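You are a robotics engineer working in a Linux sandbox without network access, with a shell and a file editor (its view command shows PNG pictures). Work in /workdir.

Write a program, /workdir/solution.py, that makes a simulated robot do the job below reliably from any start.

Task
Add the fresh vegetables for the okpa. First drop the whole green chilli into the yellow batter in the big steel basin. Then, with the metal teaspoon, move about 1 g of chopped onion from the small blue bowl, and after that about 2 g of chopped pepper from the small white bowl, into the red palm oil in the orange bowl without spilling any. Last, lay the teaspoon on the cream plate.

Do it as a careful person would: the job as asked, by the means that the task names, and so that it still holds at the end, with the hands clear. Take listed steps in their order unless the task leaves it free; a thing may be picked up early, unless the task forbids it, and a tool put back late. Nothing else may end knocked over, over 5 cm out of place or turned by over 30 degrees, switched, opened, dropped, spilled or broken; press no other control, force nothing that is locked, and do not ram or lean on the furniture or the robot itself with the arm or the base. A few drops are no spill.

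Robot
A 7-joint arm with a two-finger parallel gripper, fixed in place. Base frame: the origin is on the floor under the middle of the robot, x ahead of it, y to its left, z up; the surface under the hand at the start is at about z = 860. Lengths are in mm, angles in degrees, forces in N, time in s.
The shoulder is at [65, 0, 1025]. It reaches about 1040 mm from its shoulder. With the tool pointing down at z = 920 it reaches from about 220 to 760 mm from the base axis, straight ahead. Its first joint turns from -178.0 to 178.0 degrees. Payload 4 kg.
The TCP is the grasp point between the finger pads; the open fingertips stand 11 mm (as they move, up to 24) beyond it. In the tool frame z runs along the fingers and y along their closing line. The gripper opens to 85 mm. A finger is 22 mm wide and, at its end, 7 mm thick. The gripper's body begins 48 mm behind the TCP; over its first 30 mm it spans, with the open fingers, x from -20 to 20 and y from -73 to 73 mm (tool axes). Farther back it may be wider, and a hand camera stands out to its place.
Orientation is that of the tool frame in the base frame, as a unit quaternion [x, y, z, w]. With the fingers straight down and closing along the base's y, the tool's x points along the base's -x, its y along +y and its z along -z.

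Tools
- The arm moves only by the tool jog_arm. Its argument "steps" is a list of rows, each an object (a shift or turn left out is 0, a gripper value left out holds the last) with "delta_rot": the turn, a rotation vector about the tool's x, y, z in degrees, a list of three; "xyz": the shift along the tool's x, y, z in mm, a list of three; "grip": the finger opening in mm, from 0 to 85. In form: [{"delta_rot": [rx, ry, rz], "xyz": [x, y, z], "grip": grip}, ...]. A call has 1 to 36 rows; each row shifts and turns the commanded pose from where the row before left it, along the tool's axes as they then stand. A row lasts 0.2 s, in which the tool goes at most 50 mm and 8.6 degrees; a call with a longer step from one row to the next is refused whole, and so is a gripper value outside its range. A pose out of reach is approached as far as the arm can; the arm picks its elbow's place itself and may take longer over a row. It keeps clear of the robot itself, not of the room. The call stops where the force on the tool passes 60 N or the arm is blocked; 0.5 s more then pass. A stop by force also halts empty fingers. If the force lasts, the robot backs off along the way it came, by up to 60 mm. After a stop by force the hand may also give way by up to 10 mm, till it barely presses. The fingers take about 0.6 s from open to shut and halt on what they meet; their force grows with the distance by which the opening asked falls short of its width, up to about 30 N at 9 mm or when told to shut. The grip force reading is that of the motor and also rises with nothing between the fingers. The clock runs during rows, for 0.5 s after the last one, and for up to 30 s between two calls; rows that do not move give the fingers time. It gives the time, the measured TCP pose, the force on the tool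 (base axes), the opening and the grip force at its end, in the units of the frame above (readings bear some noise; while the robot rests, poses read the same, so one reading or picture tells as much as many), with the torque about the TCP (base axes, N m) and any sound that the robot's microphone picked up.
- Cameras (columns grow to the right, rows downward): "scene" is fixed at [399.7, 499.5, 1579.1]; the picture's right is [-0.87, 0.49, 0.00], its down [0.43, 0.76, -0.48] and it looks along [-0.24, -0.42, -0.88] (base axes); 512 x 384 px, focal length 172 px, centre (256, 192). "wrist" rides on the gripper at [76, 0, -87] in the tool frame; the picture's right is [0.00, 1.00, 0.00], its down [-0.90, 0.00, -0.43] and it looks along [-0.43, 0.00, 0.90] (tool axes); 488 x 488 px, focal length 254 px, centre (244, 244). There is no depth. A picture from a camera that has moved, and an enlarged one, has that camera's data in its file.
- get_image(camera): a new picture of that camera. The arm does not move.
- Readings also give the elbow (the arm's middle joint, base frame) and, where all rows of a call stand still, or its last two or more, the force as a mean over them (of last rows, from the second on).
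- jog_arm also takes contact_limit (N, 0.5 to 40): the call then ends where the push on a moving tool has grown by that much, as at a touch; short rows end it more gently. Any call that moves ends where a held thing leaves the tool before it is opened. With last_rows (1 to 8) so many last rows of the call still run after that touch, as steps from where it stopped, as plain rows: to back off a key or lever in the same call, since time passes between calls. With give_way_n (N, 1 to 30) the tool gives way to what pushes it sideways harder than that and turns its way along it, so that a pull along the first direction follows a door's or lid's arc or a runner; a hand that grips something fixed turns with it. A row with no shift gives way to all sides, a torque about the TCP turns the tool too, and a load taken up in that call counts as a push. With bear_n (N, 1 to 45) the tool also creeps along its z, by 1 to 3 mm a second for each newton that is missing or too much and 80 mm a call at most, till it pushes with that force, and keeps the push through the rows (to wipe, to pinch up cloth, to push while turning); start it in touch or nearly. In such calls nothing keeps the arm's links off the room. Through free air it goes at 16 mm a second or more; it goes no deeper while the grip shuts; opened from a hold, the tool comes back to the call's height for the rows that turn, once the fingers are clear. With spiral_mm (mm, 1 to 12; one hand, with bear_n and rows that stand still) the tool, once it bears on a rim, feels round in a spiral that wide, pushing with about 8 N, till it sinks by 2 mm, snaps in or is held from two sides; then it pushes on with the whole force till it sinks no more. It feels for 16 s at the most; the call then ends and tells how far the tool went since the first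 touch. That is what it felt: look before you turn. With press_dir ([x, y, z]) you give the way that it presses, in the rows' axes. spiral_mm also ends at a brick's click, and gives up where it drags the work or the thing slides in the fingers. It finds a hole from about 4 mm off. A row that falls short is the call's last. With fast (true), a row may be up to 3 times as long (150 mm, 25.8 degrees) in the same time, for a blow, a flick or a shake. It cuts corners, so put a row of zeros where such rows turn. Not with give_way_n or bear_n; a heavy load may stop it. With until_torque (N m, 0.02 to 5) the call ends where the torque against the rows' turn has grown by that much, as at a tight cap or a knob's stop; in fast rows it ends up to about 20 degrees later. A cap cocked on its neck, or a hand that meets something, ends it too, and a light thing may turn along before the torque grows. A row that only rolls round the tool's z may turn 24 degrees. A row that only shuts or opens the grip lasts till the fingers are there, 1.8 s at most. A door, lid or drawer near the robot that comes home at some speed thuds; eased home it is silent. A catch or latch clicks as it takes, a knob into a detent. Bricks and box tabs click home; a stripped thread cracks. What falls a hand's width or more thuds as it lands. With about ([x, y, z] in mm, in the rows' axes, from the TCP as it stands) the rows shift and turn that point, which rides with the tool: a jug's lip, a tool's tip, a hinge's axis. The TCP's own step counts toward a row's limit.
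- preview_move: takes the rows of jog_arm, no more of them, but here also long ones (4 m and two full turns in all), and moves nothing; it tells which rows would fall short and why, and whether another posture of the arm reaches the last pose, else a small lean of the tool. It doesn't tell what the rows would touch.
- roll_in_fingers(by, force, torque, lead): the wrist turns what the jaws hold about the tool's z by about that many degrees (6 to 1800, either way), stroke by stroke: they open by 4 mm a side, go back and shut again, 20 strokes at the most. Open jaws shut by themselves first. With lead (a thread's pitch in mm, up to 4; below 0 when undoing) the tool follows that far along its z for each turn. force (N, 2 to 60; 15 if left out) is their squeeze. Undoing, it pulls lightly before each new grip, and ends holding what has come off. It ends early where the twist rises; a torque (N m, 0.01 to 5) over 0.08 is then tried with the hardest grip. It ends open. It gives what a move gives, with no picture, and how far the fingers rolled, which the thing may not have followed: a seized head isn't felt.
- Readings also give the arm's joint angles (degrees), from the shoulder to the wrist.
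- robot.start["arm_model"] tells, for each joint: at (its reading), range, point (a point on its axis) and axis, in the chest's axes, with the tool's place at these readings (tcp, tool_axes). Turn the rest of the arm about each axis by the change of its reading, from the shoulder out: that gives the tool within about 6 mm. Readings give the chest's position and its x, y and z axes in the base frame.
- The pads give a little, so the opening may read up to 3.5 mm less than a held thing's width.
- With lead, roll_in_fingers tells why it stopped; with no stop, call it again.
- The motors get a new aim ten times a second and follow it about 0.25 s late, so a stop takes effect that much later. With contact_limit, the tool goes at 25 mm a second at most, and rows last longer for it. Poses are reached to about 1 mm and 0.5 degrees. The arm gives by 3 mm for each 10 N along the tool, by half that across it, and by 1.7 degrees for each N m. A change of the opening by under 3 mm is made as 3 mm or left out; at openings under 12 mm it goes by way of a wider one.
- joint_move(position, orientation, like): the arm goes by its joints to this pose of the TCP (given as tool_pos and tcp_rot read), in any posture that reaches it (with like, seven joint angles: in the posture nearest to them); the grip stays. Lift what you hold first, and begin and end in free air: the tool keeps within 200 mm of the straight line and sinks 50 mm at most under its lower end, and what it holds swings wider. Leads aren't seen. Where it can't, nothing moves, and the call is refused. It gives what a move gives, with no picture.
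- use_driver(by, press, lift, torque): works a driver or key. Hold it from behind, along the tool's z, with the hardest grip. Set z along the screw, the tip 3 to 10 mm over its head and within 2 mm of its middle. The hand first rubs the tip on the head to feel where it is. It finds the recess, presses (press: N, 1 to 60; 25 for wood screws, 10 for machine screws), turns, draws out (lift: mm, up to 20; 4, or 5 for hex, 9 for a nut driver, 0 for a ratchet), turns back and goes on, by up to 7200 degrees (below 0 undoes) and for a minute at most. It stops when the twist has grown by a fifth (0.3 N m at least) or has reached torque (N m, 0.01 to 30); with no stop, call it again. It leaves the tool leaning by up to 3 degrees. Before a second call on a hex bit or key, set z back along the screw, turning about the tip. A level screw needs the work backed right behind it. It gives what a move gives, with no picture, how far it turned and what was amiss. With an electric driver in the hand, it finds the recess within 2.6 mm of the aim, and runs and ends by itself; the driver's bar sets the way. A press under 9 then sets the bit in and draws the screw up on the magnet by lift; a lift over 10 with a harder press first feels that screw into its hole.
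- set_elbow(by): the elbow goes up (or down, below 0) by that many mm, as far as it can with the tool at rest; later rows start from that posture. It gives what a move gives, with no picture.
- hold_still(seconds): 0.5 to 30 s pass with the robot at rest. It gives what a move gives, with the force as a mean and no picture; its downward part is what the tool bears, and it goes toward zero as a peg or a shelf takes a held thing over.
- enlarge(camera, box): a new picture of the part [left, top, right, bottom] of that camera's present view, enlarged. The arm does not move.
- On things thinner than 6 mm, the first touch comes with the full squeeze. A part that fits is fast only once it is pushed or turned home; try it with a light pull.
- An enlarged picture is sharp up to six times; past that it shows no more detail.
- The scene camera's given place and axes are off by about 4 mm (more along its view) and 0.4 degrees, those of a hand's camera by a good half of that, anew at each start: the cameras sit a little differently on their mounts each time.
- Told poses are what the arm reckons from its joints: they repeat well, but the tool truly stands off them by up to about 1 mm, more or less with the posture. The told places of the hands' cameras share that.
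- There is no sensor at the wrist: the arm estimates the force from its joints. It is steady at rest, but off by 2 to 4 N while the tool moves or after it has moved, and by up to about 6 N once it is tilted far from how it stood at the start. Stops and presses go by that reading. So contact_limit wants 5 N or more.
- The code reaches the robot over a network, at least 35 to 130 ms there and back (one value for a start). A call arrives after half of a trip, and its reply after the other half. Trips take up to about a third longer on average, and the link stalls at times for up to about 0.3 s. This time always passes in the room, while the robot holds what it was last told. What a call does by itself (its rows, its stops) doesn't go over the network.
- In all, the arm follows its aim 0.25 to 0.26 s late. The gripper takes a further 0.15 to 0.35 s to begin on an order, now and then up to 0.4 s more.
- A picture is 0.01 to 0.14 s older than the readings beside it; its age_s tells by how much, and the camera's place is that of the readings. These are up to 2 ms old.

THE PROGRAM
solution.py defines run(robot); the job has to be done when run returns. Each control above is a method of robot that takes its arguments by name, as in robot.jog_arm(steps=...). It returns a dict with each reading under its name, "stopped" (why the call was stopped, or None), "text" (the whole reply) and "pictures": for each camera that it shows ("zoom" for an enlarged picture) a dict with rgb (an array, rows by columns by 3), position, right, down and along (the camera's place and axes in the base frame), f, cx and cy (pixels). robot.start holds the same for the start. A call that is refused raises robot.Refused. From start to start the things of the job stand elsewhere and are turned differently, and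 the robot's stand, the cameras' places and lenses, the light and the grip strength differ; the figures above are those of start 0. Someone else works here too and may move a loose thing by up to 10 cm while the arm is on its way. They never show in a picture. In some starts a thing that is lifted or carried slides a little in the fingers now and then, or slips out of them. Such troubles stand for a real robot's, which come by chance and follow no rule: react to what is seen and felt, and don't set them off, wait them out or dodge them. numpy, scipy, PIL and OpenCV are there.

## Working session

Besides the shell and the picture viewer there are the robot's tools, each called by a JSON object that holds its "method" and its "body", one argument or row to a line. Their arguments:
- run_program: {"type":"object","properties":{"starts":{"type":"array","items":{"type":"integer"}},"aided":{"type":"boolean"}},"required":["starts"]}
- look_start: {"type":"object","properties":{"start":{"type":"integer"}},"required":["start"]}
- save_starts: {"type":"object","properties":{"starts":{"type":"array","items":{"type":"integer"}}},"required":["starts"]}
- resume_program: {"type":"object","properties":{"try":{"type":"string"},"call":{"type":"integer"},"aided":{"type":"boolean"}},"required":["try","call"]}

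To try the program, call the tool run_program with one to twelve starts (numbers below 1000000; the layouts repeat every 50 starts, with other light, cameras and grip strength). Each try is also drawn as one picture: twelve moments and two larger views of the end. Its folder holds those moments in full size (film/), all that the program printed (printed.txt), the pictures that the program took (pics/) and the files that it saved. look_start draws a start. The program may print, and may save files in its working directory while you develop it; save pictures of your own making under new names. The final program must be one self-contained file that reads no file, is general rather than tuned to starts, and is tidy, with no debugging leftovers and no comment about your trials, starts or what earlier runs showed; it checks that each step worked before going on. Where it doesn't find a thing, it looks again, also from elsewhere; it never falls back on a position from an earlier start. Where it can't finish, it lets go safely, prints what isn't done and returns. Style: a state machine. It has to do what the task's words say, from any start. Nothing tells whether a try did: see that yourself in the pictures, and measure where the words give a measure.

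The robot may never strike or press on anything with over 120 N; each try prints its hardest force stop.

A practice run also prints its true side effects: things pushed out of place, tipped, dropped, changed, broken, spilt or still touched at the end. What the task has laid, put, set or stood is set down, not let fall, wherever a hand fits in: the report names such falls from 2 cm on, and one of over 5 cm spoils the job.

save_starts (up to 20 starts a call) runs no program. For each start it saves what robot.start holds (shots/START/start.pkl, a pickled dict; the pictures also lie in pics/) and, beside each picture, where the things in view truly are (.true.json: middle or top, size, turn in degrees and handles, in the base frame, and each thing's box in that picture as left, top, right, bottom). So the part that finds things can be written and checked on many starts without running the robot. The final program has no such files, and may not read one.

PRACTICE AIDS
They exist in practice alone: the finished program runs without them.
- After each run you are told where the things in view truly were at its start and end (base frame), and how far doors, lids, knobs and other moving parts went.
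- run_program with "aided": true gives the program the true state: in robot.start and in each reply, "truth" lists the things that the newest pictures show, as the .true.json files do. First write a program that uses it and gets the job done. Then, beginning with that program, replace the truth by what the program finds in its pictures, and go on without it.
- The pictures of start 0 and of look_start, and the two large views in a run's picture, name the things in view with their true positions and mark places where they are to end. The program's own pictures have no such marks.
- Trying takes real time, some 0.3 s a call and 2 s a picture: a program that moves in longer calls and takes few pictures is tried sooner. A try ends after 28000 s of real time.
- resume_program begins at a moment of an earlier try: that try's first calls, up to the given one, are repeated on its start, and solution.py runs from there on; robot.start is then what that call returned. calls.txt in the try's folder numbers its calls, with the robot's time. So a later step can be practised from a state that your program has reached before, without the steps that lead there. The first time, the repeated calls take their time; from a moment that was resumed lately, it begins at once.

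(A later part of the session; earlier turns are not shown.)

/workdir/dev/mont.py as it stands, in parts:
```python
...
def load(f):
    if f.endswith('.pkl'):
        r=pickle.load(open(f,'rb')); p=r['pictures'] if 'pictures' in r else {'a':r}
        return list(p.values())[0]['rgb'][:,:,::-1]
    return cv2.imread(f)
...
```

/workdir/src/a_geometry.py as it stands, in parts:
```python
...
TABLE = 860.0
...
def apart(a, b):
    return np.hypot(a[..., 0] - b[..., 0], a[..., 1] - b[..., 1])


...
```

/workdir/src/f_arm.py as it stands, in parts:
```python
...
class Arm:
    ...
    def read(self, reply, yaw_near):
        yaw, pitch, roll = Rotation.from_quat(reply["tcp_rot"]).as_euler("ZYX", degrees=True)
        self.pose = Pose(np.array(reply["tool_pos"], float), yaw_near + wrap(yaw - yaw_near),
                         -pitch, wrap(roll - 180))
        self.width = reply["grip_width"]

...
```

```bash
cd /workdir && cat src/h_job.py dev/hooks.py dev/trace.py dev/load.py
```

```text
# ---------------------------------------------------------------- the job

Portion = namedtuple("Portion", "name source grams piece_grams")
PORTIONS = (Portion("onion", BLUE_BOWL, 1.0, 0.145), Portion("pepper", WHITE_BOWL, 2.0, 0.112))

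# The way of the spoon's tip through a small bowl: place from its middle, height and pitch.
STROKE = np.array([(-20, 6, 52), (-10, 6, 48), (0, 6, 44), (10, 6, 41), (20, 6, 38),
                   (28, 6.5, 34), (33, 9, 31), (37, 12, 28), (41, 17, 25), (44, 23, 21),
                   (46, 30, 17)], float)
STROKE_END = ((46, 40, 12), (44, 52, 5), (40, 70, -5), (25, 100, -12))
CARRY_PITCH = -14
HEEL = np.array([-11.0, 0, 24])
GRASP_AT = -3

State = Enum("State", "SURVEY PICK_CHILLI DROP_CHILLI PICK_SPOON SCOOP COUNT POUR PUT_BACK "
                      "REGRIP LAY_SPOON CHECK GIVE_UP END")


class Job:
    """The state machine. Each state does one step, checks it and names the state to follow."""

    def __init__(self, robot):
        self.arm = Arm(robot)
        self.planner = Planner(self.arm)
        self.finder = Finder(self.arm, self.planner)
        self.counter = PieceCounter()
        self.chilli_added = self.spoon_laid = False
        self.portions = list(PORTIONS)
        self.added = Counter()
        self.load = 0.0
        self.tracks = []
        self.troubles = Counter()

    def run(self):
        state = State.SURVEY
        while state is not State.END:
            try:
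                state = getattr(self, state.name.lower())()
            except Trouble as trouble:
                print(f"{state.name}: {trouble}")
                state = self.recover(state)
        self.report()

    # ---- the chilli

    def survey(self):
        self.arm.straighten()
        self.finder.survey()
        return State.PICK_CHILLI

    def pick_chilli(self):
        arm = self.arm
        arm.grip(28)
        place, yaw = self.finder.chilli()
        options = []
        for skew, side, angle in lattice((-18, 0, 18), (0, 180), range(0, 36, 2)):
            pose = tipped(FINGERTIP, place, arm.yaw_at(place, yaw + side + skew), 0,
                          arm.azimuth(place), angle)
            lift = 0.7 + abs(pose.axes[2, :2]) @ (11, 14)
            cost = 3 * lift + abs(skew) / 6 + abs(pose.yaw - arm.pose.yaw) / 200
            options.append((cost, [pose.raised(130), pose.raised(lift + 20), pose.raised(lift)]))
        over, near, down = self.planner.choose(options, place)
        self.planner.go(over)
        arm.move(near)
        arm.move(down, contact_limit=15)
        arm.grip(0)
        if arm.width < 8:
            raise Trouble("the fingers missed the chilli")
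        arm.move(down.raised(140), mm=25)
        return State.DROP_CHILLI

    def drop_chilli(self):
        arm = self.arm
        self.planner.face(self.planner.dishes[BASIN] + 60 * UP, 330)
        if not self.finder.dish_is_there(BASIN, arm.look()):
            self.finder.seek_dish(BASIN)
        middle = self.planner.dishes[BASIN]
        azimuth, level = arm.azimuth(middle), BASIN.fill[1]
        options = []
        for twist, angle, short in lattice(range(-150, 151, 30), range(0, 46, 5), (0, 25, 50)):
            spot = above(middle - short * heading(azimuth), level + 22)
            pose = tipped(FINGERTIP, spot, azimuth + twist, 0, azimuth, angle)
            cost = angle / 8 + short / 15 + abs(pose.yaw - arm.pose.yaw) / 60
            options.append((cost, [pose.raised(80), pose]))
        over, down = self.planner.choose(options, middle)
        self.planner.go(over)
        view = arm.look()
        batter = down.point(FINGERTIP) + circle(45, -22, 24)
        batter = batter[view.sees(batter)]
        if arm.width < 8 or view.sample(view.tinted(YELLOW), batter[None]).mean() < 0.6:
            raise Trouble("the chilli is not over the batter")
        arm.move(down, mm=25)
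        arm.grip(38)
        self.chilli_added = True
        arm.move(over)
        return State.PICK_SPOON

    # ---- the spoon in the hand

    def spoon_pose(self, place, yaw, along, height, pitch):
        """The pose that has the spoon's tip along from a place and at a height, pitched down."""
        hold = self.planner.hold
        return placing(hold.tip, above(place + along * heading(yaw), height), yaw,
                       hold.lean - pitch)

    def check_hold(self, view):
        """Follow the spoon in the fingers, where it may have slid."""
        if self.arm.width < 3:
            raise Trouble("the teaspoon has left the fingers")
        hold, quality = fit_hold(view, self.planner.hold, 9)
        if quality < CLEAR_HOLD + 0.15:
            hold, quality = fit_hold(view, self.planner.hold, 27)
        if quality < CLEAR_HOLD:
            raise Trouble("the teaspoon does not show in the fingers")
        slid = np.linalg.norm(hold.tip - self.planner.hold.tip) > 4
        self.planner.carry(hold)
        return slid

    def pick_spoon(self):
        arm = self.arm
        self.planner.carry(None)
        self.load = 0.0
        arm.grip(20)
        place, yaw = self.finder.spoon()
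        grasps = (placing(HEEL, above(place + GRASP_AT * heading(yaw), 0.7), yaw, lean)
                  for lean in (22, 17, 12, 6))
        over, near, down = self.planner.choose(
            [(-pose.lean / 3, [pose.raised(90), pose.raised(15), pose]) for pose in grasps])
        self.planner.go(over)
        arm.move(near)
        arm.move(down, contact_limit=15)
        arm.grip(0)
        if not 4 < arm.width < 11:
            raise Trouble("the fingers missed the teaspoon's handle")
        hollow = (place + turn(yaw) @ SPOON_HOLLOW - arm.pose.p) @ arm.pose.axes
        self.planner.carry(Hold([hollow[0], 0, hollow[2], arm.pose.lean, 0]))
        arm.move(down.raised(120), mm=25)
        self.check_hold(arm.look())
        return self.next_errand()

    def next_errand(self):
        if not self.portions:
            return State.LAY_SPOON
        return State.SCOOP

    # ---- the portions

    @property
    def wanted(self):
        """How many pieces of the present portion are still to go."""
        portion = self.portions[0]
        return portion.grams / portion.piece_grams - self.added[portion.name]

    def hover(self, dish, poses):
        """Go to the first of the poses. Tells whether dish and spoon are still as planned."""
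        before = self.planner.dishes[dish]
        self.planner.go(poses[0], 30)
        view = self.arm.look()
        slid = self.check_hold(view)
        if not self.finder.dish_is_there(dish, view):
            self.finder.seek_dish(dish)
            return False
        return not slid and apart(self.planner.dishes[dish], before) < 10

    def stroke(self, yaw, start):
        place = self.planner.dishes[self.portions[0].source]
        height, pitch = (np.interp(start + 4, STROKE[:, 0], column) for column in STROKE.T[1:])
        marks = [(10, 85, 0), (start - 8, 58, pitch + 12), (start - 8, 24, pitch + 10),
                 (start + 2, height, pitch + 4), *STROKE[STROKE[:, 0] > start + 4], *STROKE_END]
        return [self.spoon_pose(place, yaw, *mark) for mark in marks]

    def scoop(self):
        arm, source = self.arm, self.portions[0].source
        start = 28 - 2.4 * np.clip(self.wanted, 2, 7)
        place = self.planner.dishes[source]
        options = [(sum(3 * np.exp(-(wrap(yaw - track) / 35) ** 2) for track in self.tracks[-6:])
                    + abs(yaw - arm.pose.yaw) / 400, self.stroke(yaw, start))
                   for yaw in arm.azimuth(place) + np.arange(-160, 161, 10)]
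        poses = self.planner.choose(options, place, self.planner.hold.tip)
        if not self.hover(source, poses):
            return State.SCOOP
        poses, tip = self.stroke(poses[0].yaw, start), self.planner.hold.tip
        arm.move(*poses[1:3], pivot=tip)
        self.tracks.append(poses[0].yaw)
        arm.move(*poses[3:], pivot=tip, mm=7, deg=4)
        return State.COUNT

    def pieces_on_spoon(self):
        arm = self.arm
        self.check_hold(arm.look())
        hold = self.planner.hold
        return self.counter.count(arm.look(arm.pose.point(hold.hollow), 38), hold)

    def count(self):
        arm = self.arm
        counts = [self.pieces_on_spoon()]
        place = self.planner.dishes[self.portions[0].source]
        arm.move(*(self.spoon_pose(place, arm.pose.yaw, 22, 125, pitch)
                   for pitch in (-32, -32, CARRY_PITCH)), pivot=self.planner.hold.tip, mm=15, deg=5)
        counts.append(self.pieces_on_spoon())
        self.load = np.mean(counts)
        if self.load < 0.5:
            return State.SCOOP
        return State.POUR if self.load < self.wanted + 1.2 else State.PUT_BACK

    def tip_out(self, dish):
        """Tip the load into the dish. Tells whether that was done."""
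        arm, place = self.arm, self.planner.dishes[dish]

        def way(yaw, last_height):
            marks = ((15, 115, CARRY_PITCH), (5, 80, 0), (-5, 42, 30), (-8, 42, 48),
                     (-8, last_height, 76), (0, 90, 40), (15, 115, 0))
            return [self.spoon_pose(self.planner.dishes[dish], yaw, *mark) for mark in marks]

        options = [(abs(yaw - arm.pose.yaw) / 150 + height / 10, way(yaw, height))
                   for yaw, height in lattice(arm.azimuth(place) + np.arange(-160, 161, 10),
                                              (48, 56, 64, 72))]
        poses = self.planner.choose(options, place, self.planner.hold.tip)
        if not self.hover(dish, poses):
            return False
        tip = self.planner.hold.tip
        poses = way(poses[0].yaw, poses[4].point(tip)[2] - TABLE)
        arm.move(*poses[1:5], pivot=tip, mm=15, deg=5)
        arm.move(*poses[5:], pivot=tip)
        return True

    def pour(self):
        if not self.tip_out(OIL_BOWL):
            return State.POUR
        self.counter.stub = 0
        left = self.pieces_on_spoon()
        self.counter.stub = 6
        self.added[self.portions[0].name] += self.load - left
        self.load = left
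        if left > 0.5:
            return State.POUR
        if self.wanted < 1.1:
            self.portions.pop(0)
            self.tracks = []
        return self.next_errand()

    def put_back(self):
        if not self.tip_out(self.portions[0].source):
            return State.PUT_BACK
        self.load = 0.0
        return self.next_errand()

    # ---- the end

    def lay_spoon(self):
        arm, place = self.arm, self.planner.dishes[PLATE]

        def way(yaw):
            down = self.spoon_pose(self.planner.dishes[PLATE], yaw, SPOON_TIP[0], 23.5, 0)
            return [down.raised(110), down.raised(15), down]

        options = [(abs(yaw - arm.pose.yaw) / 150, way(yaw)[:2])
                   for yaw in arm.azimuth(place) + np.arange(-160, 161, 10)]
        poses = self.planner.choose(options, place)
        if not self.hover(PLATE, poses):
            return State.LAY_SPOON
        over, near, down = way(poses[0].yaw)
        arm.move(near, mm=25)
        arm.move(down, mm=4)
        arm.grip(20)
        self.planner.carry(None)
        arm.move(down.raised(30), mm=10)
        arm.move(over)
        return State.CHECK

    def check(self):
        self.planner.face(self.planner.dishes[PLATE], 260)
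        self.arm.look()
        self.spoon_laid = True
        return State.END

    def give_up(self):
        return State.END

    def recover(self, state):
        self.troubles[state] += 1
        if self.troubles[state] > 3 or state is State.GIVE_UP:
            return State.GIVE_UP
        arm = self.arm
        spoon_held = self.planner.hold is not None and arm.width > 3
        chilli_held = state is State.DROP_CHILLI and arm.width > 8
        try:
            if not spoon_held and not chilli_held:
                arm.grip(max(arm.width + 15, 26))
            if arm.pose.p[2] < TABLE + 150:
                arm.move(arm.pose._replace(p=above(arm.pose.p, 160)), mm=20)
        except Trouble:
            pass
        if spoon_held:
            return {State.SCOOP: State.COUNT, State.PICK_SPOON: self.next_errand()}.get(state, state)
        if chilli_held or state is State.SURVEY:
            return state
        return State.PICK_SPOON if self.chilli_added else State.PICK_CHILLI

    def report(self):
        print(self.chilli_added, dict(self.added), self.spoon_laid)


def run(robot):
    Job(robot).run()


# ================= dev hooks
import pickle as _pk, time as _time
_LOG=open('log.txt','w')
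def log(*a): print(*a,file=_LOG,flush=True)
class _Spy:
    def __init__(s,robot):
        s._r=robot; s.start=robot.start; s.Refused=robot.Refused; s.n=0; s.truth={}; s.last=robot.start; s.tag=''; s._t(robot.start)
    def _t(s,r):
        for t in r.get('truth') or []: s.truth[t['name']]=t
    def jog_arm(s,**k):
        r=s._r.jog_arm(**k); s.n+=1; s.last=r
        y,p,ro=Rotation.from_quat(r['tcp_rot']).as_euler('ZYX',degrees=True)
        log('  #%d t%.1f rows %d'%(s.n,r['t'],len(k['steps'])),np.round(r['tool_pos']).astype(int),'%d %d %d'%(y,-p,wrap(ro-180)),'F',np.round(r['contact_force']).astype(int),'w',r['grip_width'],r['stopped'] or '',[x for x in r if 'reach' in x or 'sound' in x or 'heard' in x] or '')
        return r
    def joint_move(s,**k):
        r=s._r.joint_move(**k); s.n+=1; s.last=r; log('  #%d joint_move t%.1f'%(s.n,r['t']),np.round(r['joint angles']).astype(int),r['stopped']); return r
    def preview_move(s,**k):
        r=s._r.preview_move(**k); s.n+=1
        if 'would fall short' in r: log('  #%d preview short'%s.n)
        return r
    def _pic(s,r):
        s.n+=1; s._t(r); pic=dict(list(r['pictures'].values())[0]); pic.pop('rgb')
        _pk.dump(dict(pic=pic,truth=r.get('truth'),p=s.last['tool_pos'],q=s.last['tcp_rot'],tag=s.tag),open('v%03d.pkl'%s.n,'wb'))
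        log('  #%d picture'%s.n); return r
    def get_image(s,**k): return s._pic(s._r.get_image(**k))
    def enlarge(s,**k): return s._pic(s._r.enlarge(**k))
    def __getattr__(s,n): return getattr(s._r,n)
_Job=Job
def _wrapfn(name,fmt):
    f=globals()[name]
    def g(*a,**k):
        r=f(*a,**k); log('    '+name,fmt(r,a)); return r
    globals()[name]=g
def _holdfmt(r,a):
    h,q=r; t=SPY.truth.get('teaspoon'); pose=a[0].pose; o=pose.point(h.point(np.array([0,0,7.])))
    ax=pose.axes@h.axes
    return '#%d %s q%.2f depth %.0f | err %s pitch %.0f/%s'%(SPY.n,np.round(h.values).astype(int),q,h.pinch[2],t and np.round((o-t['centre'])@pose.axes).astype(int),np.degrees(np.arcsin(-ax[2,0])),t and t['tilt'])
_wrapfn('fit_hold',_holdfmt)
_dit=Finder.dish_is_there
def _dit2(s,dish,view):
    p,q=fit_rim(view,dish,s.planner.dishes[dish]); t=SPY.truth.get(dish.name)
    log('    rim',dish.name,'%.2f'%q,t and np.round(p-t['centre'],1)[:2]); return _dit(s,dish,view)
Finder.dish_is_there=_dit2
for _s in State:
    _n=_s.name.lower()
    if hasattr(Job,_n):
        def _mk(n,f):
            def g(s):
                log(n.upper(),'load %.1f'%s.load,dict(s.added)); SPY.tag=n; return f(s)
            return g
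        setattr(Job,_n,_mk(_n,getattr(Job,_n)))
def run(robot):
    global SPY
    SPY=_Spy(robot); np.set_printoptions(suppress=True); j=Job(SPY); _pk.dump(tuple(j.arm.mount),open('mount.pkl','wb')); j.run()
import glob,pickle,json,time,sys
for _f in sorted(glob.glob('/workdir/src/[a-z]_*.py')): exec(compile(open(_f).read(),_f,'exec'))
np.set_printoptions(suppress=True,linewidth=200)
def truth(i):
    T={}
    for c in ('scene','wrist'):
        for t in json.load(open(f'/workdir/shots/{i}/pics/000_{c}.true.json'))['things']: T[t['name']]=t
    return T
def start(i): return pickle.load(open(f'/workdir/shots/{i}/start.pkl','rb'))
def topose(p,q):
    y,pi,r=Rotation.from_quat(q).as_euler('ZYX',degrees=True); return Pose(np.array(p,float),y,-pi,wrap(r-180))
def mount_of(run):
    import os
    if os.path.exists(run+'/mount.pkl'): return Mount(*pickle.load(open(run+'/mount.pkl','rb')))
    s=start(int(run.rstrip('/').split('start')[-1])); return fit_mount(s['pictures']['wrist'],topose(s['tool_pos'],s['tcp_rot']))
def shots(run,tags=None):
    """the pictures of a run: dicts with view, truth, tag, pose"""
    out=[]; m=mount_of(run)
    pngs=[f for f in sorted(glob.glob(run+'/pics/*.png'),key=lambda f:int(f.split('/')[-1].split('_')[0])) if '/000_' not in f]
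    for f,g in zip(pngs,sorted(glob.glob(run+'/v*.pkl'),key=lambda f:int(f.split('/v')[-1][:-4]))):
        d=pickle.load(open(g,'rb'))
        if tags and d['tag'] not in tags: continue
        d['pic']['rgb']=cv2.imread(f)[...,::-1]; d['file']=f; d['n']=int(g.split('/v')[-1][:-4])
        d['pose']=topose(d['p'],d['q']); d['zoom']='zoom' in f; d['scene']='scene' in f
        d['view']=View(d['pic']) if d['scene'] else View(d['pic'],d['pose'],m); d['T']={t['name']:t for t in d['truth'] or []}
        d['R']=d['pose'].axes; d['p']=np.array(d['p']); out.append(d)
    return out
def sheet(tiles,cols,name='dev/m.png'):
    tiles=list(tiles)
    while len(tiles)%cols: tiles.append(tiles[0]*0)
    cv2.imwrite(name,np.vstack([np.hstack(tiles[i:i+cols]) for i in range(0,len(tiles),cols)]))
```

```bash
cd /workdir && cat dev/v2.py dev/v3.py && ls runs/024_start1 runs/024_start1/pics | head -90 && grep -v "rows" runs/024_start1/log.txt | head -120
```

```text
exec(open('/workdir/dev/load.py').read())
S=[d for d in shots(sys.argv[1],sys.argv[2].split(',')) if d['zoom']]
sheet([cv2.putText(cv2.resize(d['pic']['rgb'][...,::-1],(230,230),interpolation=cv2.INTER_AREA),str(d['n']),(3,15),0,.5,(0,255,255)) for d in S],6)
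exec(open('/workdir/dev/load.py').read())
S=shots(sys.argv[1]); ns=[int(x) for x in sys.argv[2].split(',')]; sz=int(sys.argv[3]) if len(sys.argv)>3 else 330
sheet([cv2.putText(cv2.resize(d['pic']['rgb'][...,::-1],(sz,sz),interpolation=cv2.INTER_AREA),str(d['n']),(3,15),0,.5,(0,255,255)) for d in S if d['n'] in ns],min(len(ns),1400//sz))
runs/024_start1:
calls.txt
film
film.png
log.txt
mount.pkl
pics
printed.txt
solution.py
v001.pkl
v005.pkl
v008.pkl
v011.pkl
v014.pkl
v015.pkl
v019.pkl
v028.pkl
v031.pkl
v038.pkl
v043.pkl
v046.pkl
v049.pkl
v050.pkl
v052.pkl
v053.pkl
v056.pkl
v059.pkl
v060.pkl
v063.pkl
v066.pkl
v069.pkl
v070.pkl
v072.pkl
v073.pkl
v076.pkl
v079.pkl
v080.pkl
v083.pkl
v086.pkl
v087.pkl
v089.pkl
v090.pkl
v093.pkl
v096.pkl
v097.pkl
v100.pkl
v103.pkl
v104.pkl
v106.pkl
v107.pkl
v110.pkl
v113.pkl
v114.pkl
v117.pkl
v120.pkl
v128.pkl

runs/024_start1/pics:
000_scene.json
000_scene.png
000_wrist.json
000_wrist.png
001_scene.json
001_scene.png
006_wrist.json
006_wrist.png
010_wrist.json
010_wrist.png
013_wrist.json
013_wrist.png
017_wrist.json
017_wrist.png
018_scene.json
018_scene.png
022_wrist.json
022_wrist.png
034_wrist.json
034_wrist.png
037_wrist.json
037_wrist.png
046_zoom.json
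046_zoom.png
052_wrist.json
052_wrist.png
056_wrist.json
056_wrist.png
060_wrist.json
060_wrist.png
061_zoom.json
061_zoom.png
  #1 picture
SURVEY load 0.0 {}
  #2 joint_move t6.6 [ -1  10   3  69   0 101  91] None
  #5 picture
  #8 picture
  #11 picture
  #14 picture
  #15 picture
PICK_CHILLI load 0.0 {}
  #19 picture
DROP_CHILLI load 0.0 {}
  #28 picture
    rim steel basin 0.94 [-0.1 -2.1]
  #31 picture
PICK_SPOON load 0.0 {}
  #38 picture
  #43 picture
    fit_hold #43 [54  0 30 12  0] q0.77 depth 18 | err [ 0  0 -1] pitch 0/0
SCOOP load 0.0 {}
  #46 picture
    fit_hold #46 [54  0 30 12  0] q0.69 depth 20 | err [0 0 1] pitch -1/1
    rim blue bowl 0.90 [ 0.4 -0.7]
COUNT load 0.0 {}
  #49 picture
    fit_hold #49 [55  0 30 13  0] q0.65 depth 18 | err [0 0 0] pitch -11/12
  #50 picture
  #52 picture
    fit_hold #52 [55  0 30 13  0] q0.71 depth 19 | err [ 1 -1 -1] pitch -14/15
  #53 picture
POUR load 6.0 {}
  #56 picture
    fit_hold #56 [54  0 29 12  0] q0.82 depth 18 | err [ 2  1 -1] pitch -14/15
    rim orange bowl 0.93 [-1.6 -2.1]
  #59 picture
    fit_hold #59 [54  0 32 15  0] q0.77 depth 18 | err [ 2  0 -1] pitch 2/4
  #60 picture
SCOOP load 0.0 {'onion': np.float64(6.0)}
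  #63 picture
    fit_hold #63 [51  0 36 19  0] q0.62 depth 19 | err [2 0 0] pitch 5/6
    rim white bowl 0.91 [-0.9 -1. ]
SCOOP load 0.0 {'onion': np.float64(6.0)}
  #66 picture
    fit_hold #66 [51  0 36 19  0] q0.70 depth 19 | err [ 2  0 -1] pitch 0/4
    rim white bowl 0.91 [-1.  -0.9]
COUNT load 0.0 {'onion': np.float64(6.0)}
  #69 picture
    fit_hold #69 [48  0 38 22  0] q0.65 depth 19 | err [ 1  0 -1] pitch -10/10
  #70 picture
  #72 picture
    fit_hold #72 [46  0 42 25  0] q0.72 depth 20 | err [2 0 0] pitch -10/12
  #73 picture
POUR load 6.0 {'onion': np.float64(6.0)}
  #76 picture
    fit_hold #76 [46  0 41 25  0] q0.78 depth 20 | err [1 0 0] pitch -14/15
    rim orange bowl 0.94 [-1.4 -2.2]
  #79 picture
    fit_hold #79 [38  0 40 25  0] q0.74 depth 21 | err [1 0 1] pitch 0/4
  #80 picture
SCOOP load 0.0 {'onion': np.float64(6.0), 'pepper': np.float64(6.0)}
  #83 picture
    fit_hold #83 [38  0 40 26  0] q0.67 depth 19 | err [1 1 0] pitch 1/3
    rim white bowl 0.94 [-0.4 -0.9]
COUNT load 0.0 {'onion': np.float64(6.0), 'pepper': np.float64(6.0)}
  #86 picture
    fit_hold #86 [38  0 41 27  0] q0.72 depth 20 | err [ 1  0 -1] pitch -11/12
  #87 picture
  #89 picture
    fit_hold #89 [38  0 40 27  0] q0.65 depth 20 | err [ 1  0 -1] pitch -14/14
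  #90 picture
POUR load 6.0 {'onion': np.float64(6.0), 'pepper': np.float64(6.0)}
  #93 picture
    fit_hold #93 [38  0 40 26  0] q0.70 depth 20 | err [ 1  0 -1] pitch -14/14
    rim orange bowl 0.91 [-1.  -2.4]
  #96 picture
    fit_hold #96 [39  0 39 26  0] q0.77 depth 19 | err [ 2  1 -1] pitch -1/3
  #97 picture
SCOOP load 0.0 {'onion': np.float64(6.0), 'pepper': np.float64(12.0)}
  #100 picture
    fit_hold #100 [38  0 40 26  0] q0.65 depth 20 | err [-1  0 -1] pitch 0/3
    rim white bowl 0.95 [-0.3 -1.1]
COUNT load 0.0 {'onion': np.float64(6.0), 'pepper': np.float64(12.0)}
  #103 picture
    fit_hold #103 [38  0 42 26  0] q0.62 depth 23 | err [0 0 2] pitch -12/11
  #104 picture
  #106 picture
    fit_hold #106 [37  0 42 26  0] q0.54 depth 23 | err [0 1 2] pitch -14/13
    fit_hold #106 [37  0 42 26  0] q0.54 depth 23 | err [0 1 2] pitch -14/13
  #107 picture
POUR load 6.0 {'onion': np.float64(6.0), 'pepper': np.float64(12.0)}
  #110 picture
    fit_hold #110 [38  0 39 26  0] q0.73 depth 20 | err [0 0 0] pitch -14/13
    rim orange bowl 0.93 [-0.7 -2.1]
  #113 picture
    fit_hold #113 [24  0 39 20  0] q0.61 depth 26 | err [-3  1  7] pitch -5/7
  #114 picture
LAY_SPOON load 0.0 {'onion': np.float64(6.0), 'pepper': np.float64(18.0)}
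  #117 picture
    fit_hold #117 [23  0 43 23  0] q0.62 depth 29 | err [-3  1 10] pitch 2/12
    rim cream plate 0.96 [-0.7 -1.5]
LAY_SPOON load 0.0 {'onion': np.float64(6.0), 'pepper': np.float64(18.0)}
  #120 picture
    fit_hold #120 [23  0 43 23  0] q0.65 depth 29 | err [-3  1 10] pitch 0/10
    rim cream plate 0.96 [-1.  -1.7]
CHECK load 0.0 {'onion': np.float64(6.0), 'pepper': np.float64(18.0)}
  #128 picture
```

```bash
cd /workdir && python dev/v2.py runs/024_start1 count,pour && cp dev/m.png dev/m2.png && python dev/v3.py runs/024_start1 56,76,93,110 350
```

```text
(no output)
```

View /workdir/dev/m2.png

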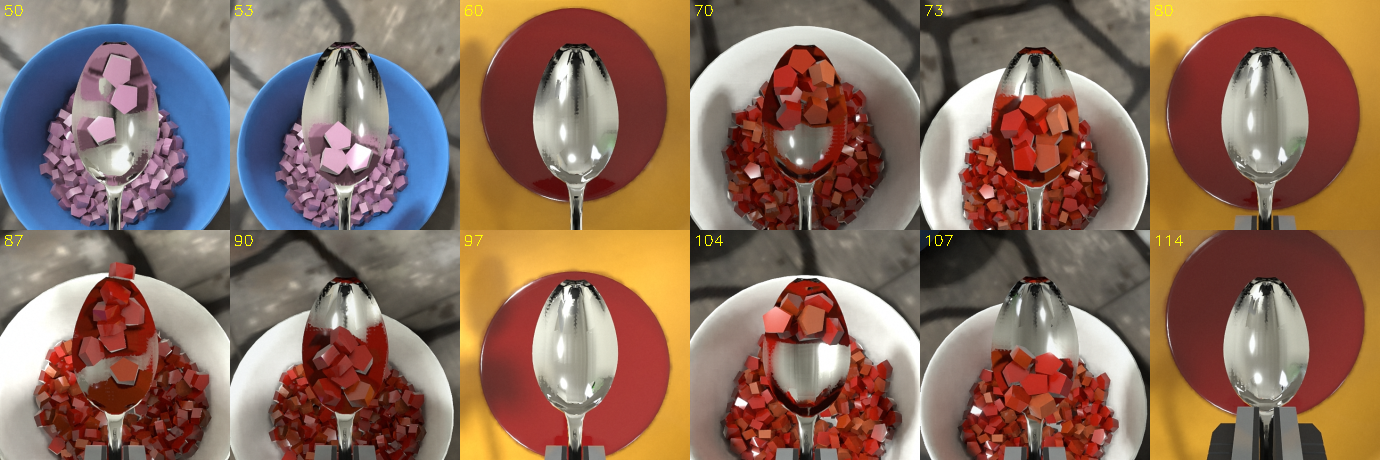

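View /workdir/dev/m.png

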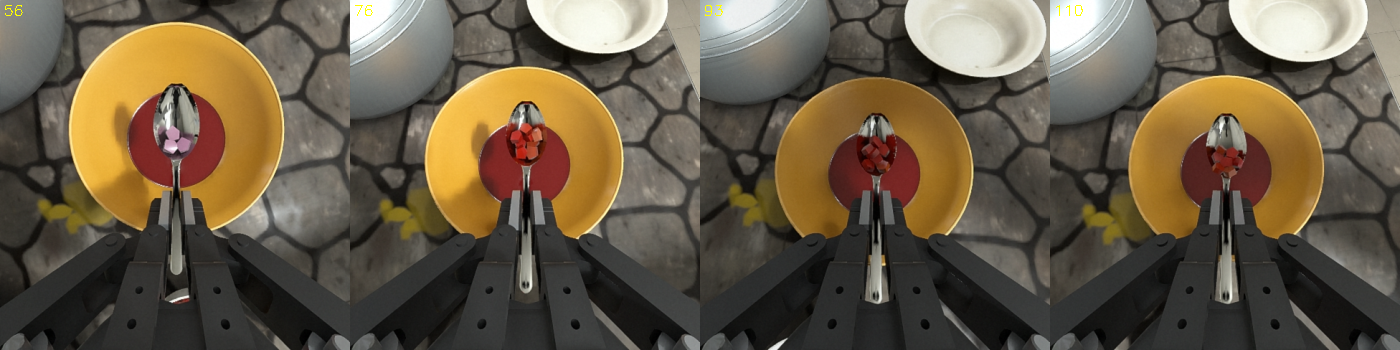

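```bash
cd /workdir && grep -l "missed\|not found\|left the" runs/*/printed.txt; for r in runs/025_start1 runs/025_start4 runs/025_start5 runs/024_start4; do echo $r; cat $r/printed.txt | head; done; cat > dev/mv.py <<'E'
exec(open('/workdir/dev/load.py').read())
for run in sys.argv[1:]:
    last={}
    for g in sorted(glob.glob(run+'/v*.pkl'),key=lambda f:int(f.split('/v')[-1][:-4])):
        try: d=pickle.load(open(g,'rb'))
        except Exception as e: continue
        for t in d.get('truth') or []:
            c=np.array(t.get('centre',t.get('top',[0,0,0])),float); n=t['name']
            if n in last:
                c0,g0,p0,tag0=last[n]
                if 25<apart(c,c0)<130 and abs(c[2]-c0[2])<5 and c[2]<TABLE+70:
                    print(run,n,'moved %.0f'%apart(c,c0),g0,tag0,'dist %.0f'%np.linalg.norm(p0-c0),'->',g[-7:-4],d.get('tag'),'dist %.0f'%np.linalg.norm(np.array(d['p'])-c0))
            last[n]=(c,g[-7:-4],np.array(d['p']),d.get('tag'))
E
python dev/mv.py runs/019* runs/02* 2>&1 | tail -20
```

```text
runs/010_start0/printed.txt
runs/024_start4/printed.txt
runs/025_start4/printed.txt
runs/025_start1
COUNT: the arm fell short of its aim
COUNT: the arm fell short of its aim
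COUNT: the arm fell short of its aim
COUNT: the arm fell short of its aim
True {'onion': np.float64(6.0), 'pepper': np.float64(6.0)} False
runs/025_start4
PICK_SPOON: the fingers missed the teaspoon's handle
POUR: the teaspoon does not show in the fingers
SCOOP: the teaspoon does not show in the fingers
SCOOP: the teaspoon does not show in the fingers
True {'onion': np.float64(6.0), 'pepper': np.float64(18.0)} True
runs/025_start5
True {'onion': np.float64(6.0), 'pepper': np.float64(18.0)} True
runs/024_start4
PICK_CHILLI: the fingers missed the chilli
PICK_CHILLI: the fingers missed the chilli
PICK_CHILLI: the fingers missed the chilli
PICK_CHILLI: the fingers missed the chilli
False {} False
runs/025_start1 okpa tin moved 85 052 count dist 436 -> 054 count dist 444
runs/025_start1 okpa tin moved 85 054 count dist 432 -> 054 count dist 432
runs/025_start1 wrapped seasoning cube moved 61 054 count dist 392 -> 055 count dist 392
runs/025_start1 wrapped seasoning cube moved 36 055 count dist 341 -> 055 count dist 341
runs/025_start1 wrapped seasoning cube moved 42 055 count dist 375 -> 055 count dist 375
runs/025_start1 okpa tin moved 85 054 count dist 444 -> 055 count dist 444
runs/025_start1 okpa tin moved 85 055 count dist 432 -> 055 count dist 432
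runs/025_start4 lime moved 53 031 drop_chilli dist 365 -> 031 drop_chilli dist 365
runs/025_start4 lime moved 95 031 drop_chilli dist 377 -> 031 drop_chilli dist 377
runs/025_start4 lime moved 44 031 drop_chilli dist 384 -> 031 drop_chilli dist 384
runs/025_start4 teaspoon moved 65 038 pick_spoon dist 143 -> 049 pick_spoon dist 296
runs/025_start5 wrapped seasoning cube moved 44 019 pick_chilli dist 288 -> 019 pick_chilli dist 288
runs/025_start5 wrapped seasoning cube moved 33 019 pick_chilli dist 314 -> 019 pick_chilli dist 314
runs/025_start5 wrapped seasoning cube moved 42 019 pick_chilli dist 317 -> 019 pick_chilli dist 317
runs/025_start5 okpa tin moved 85 019 pick_chilli dist 349 -> 019 pick_chilli dist 349
runs/025_start5 lime moved 54 031 drop_chilli dist 382 -> 031 drop_chilli dist 382
runs/025_start5 lime moved 74 031 drop_chilli dist 382 -> 031 drop_chilli dist 382
runs/025_start5 wrapped seasoning cube moved 60 019 pick_chilli dist 327 -> 031 drop_chilli dist 486
runs/025_start5 wrapped seasoning cube moved 44 031 drop_chilli dist 429 -> 031 drop_chilli dist 429
runs/025_start5 wrapped seasoning cube moved 44 031 drop_chilli dist 430 -> 068 scoop dist 476
```

```bash
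cd /workdir && sed -n '/PICK_SPOON/,/SCOOP/p' runs/025_start4/log.txt | head -40; python dev/mv.py runs/01[0-4]* runs/019* runs/02* 2>&1 | grep -v "tin\|cube\|lime" | tail
```

```text
PICK_SPOON load 0.0 {}
  #35 t43.2 rows 2 [ 665  483 1029] 98 12 -21 F [0 0 1] w 20.3  
  #37 t60.8 rows 20 [304 203 998] -40 11 0 F [-1  2  2] w 20.3  
  #38 picture
  #40 t62.0 rows 2 [346 169 978] -40 21 0 F [-2  1  0] w 20.3  
  #41 t63.2 rows 2 [345 168 902] -40 22 0 F [-1  0 -1] w 20.3  
  #42 t64.4 rows 1 [345 168 887] -40 21 0 F [-2  0  1] w 20.3  
  #43 t65.8 rows 2 [345 168 887] -40 21 0 F [-2  0  2] w 0.0  
  #44 t67.4 rows 2 [345 168 887] -40 21 0 F [-2  0  2] w 25.9  
  #45 t69.5 rows 7 [ 345  168 1020] -40 21 0 F [-2  0 -1] w 25.9  
PICK_SPOON load 0.0 {}
  #46 t70.7 rows 2 [ 346  168 1020] -40 21 0 F [-3  0 -1] w 20.0  
  #48 t72.4 rows 5 [ 377  143 1160] -74 11 0 F [-2  0 -1] w 20.0  
  #49 picture
  #51 t75.1 rows 6 [ 262  284 1160] -44 12 0 F [ 0 -1  1] w 20.0  
  #52 picture
  #54 t80.6 rows 6 [ 361  208 1000] -31 11 0 F [-3  0  2] w 20.0  
  #55 picture
  #57 t81.8 rows 2 [409 181 977] -31 21 0 F [-2  0  0] w 20.0  
  #58 t83.0 rows 2 [410 179 902] -31 22 0 F [-3  0 -1] w 20.0  
  #59 t84.2 rows 1 [410 180 887] -30 21 0 F [-2  0  2] w 20.0  
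  #60 t85.6 rows 2 [410 180 887] -30 21 0 F [-2  0  2] w 6.5  
  #61 t87.2 rows 5 [ 409  180 1007] -31 21 0 F [-1  1  0] w 6.5  
  #62 picture
    fit_hold #62 [39  2 36 24 -1] q0.61 depth 18 | err [0 1 0] pitch 2/11
SCOOP load 0.0 {}
runs/024_start4 chilli pepper moved 25 019 pick_chilli dist 184 -> 030 pick_chilli dist 322
runs/025_start4 teaspoon moved 65 038 pick_spoon dist 143 -> 049 pick_spoon dist 296
```

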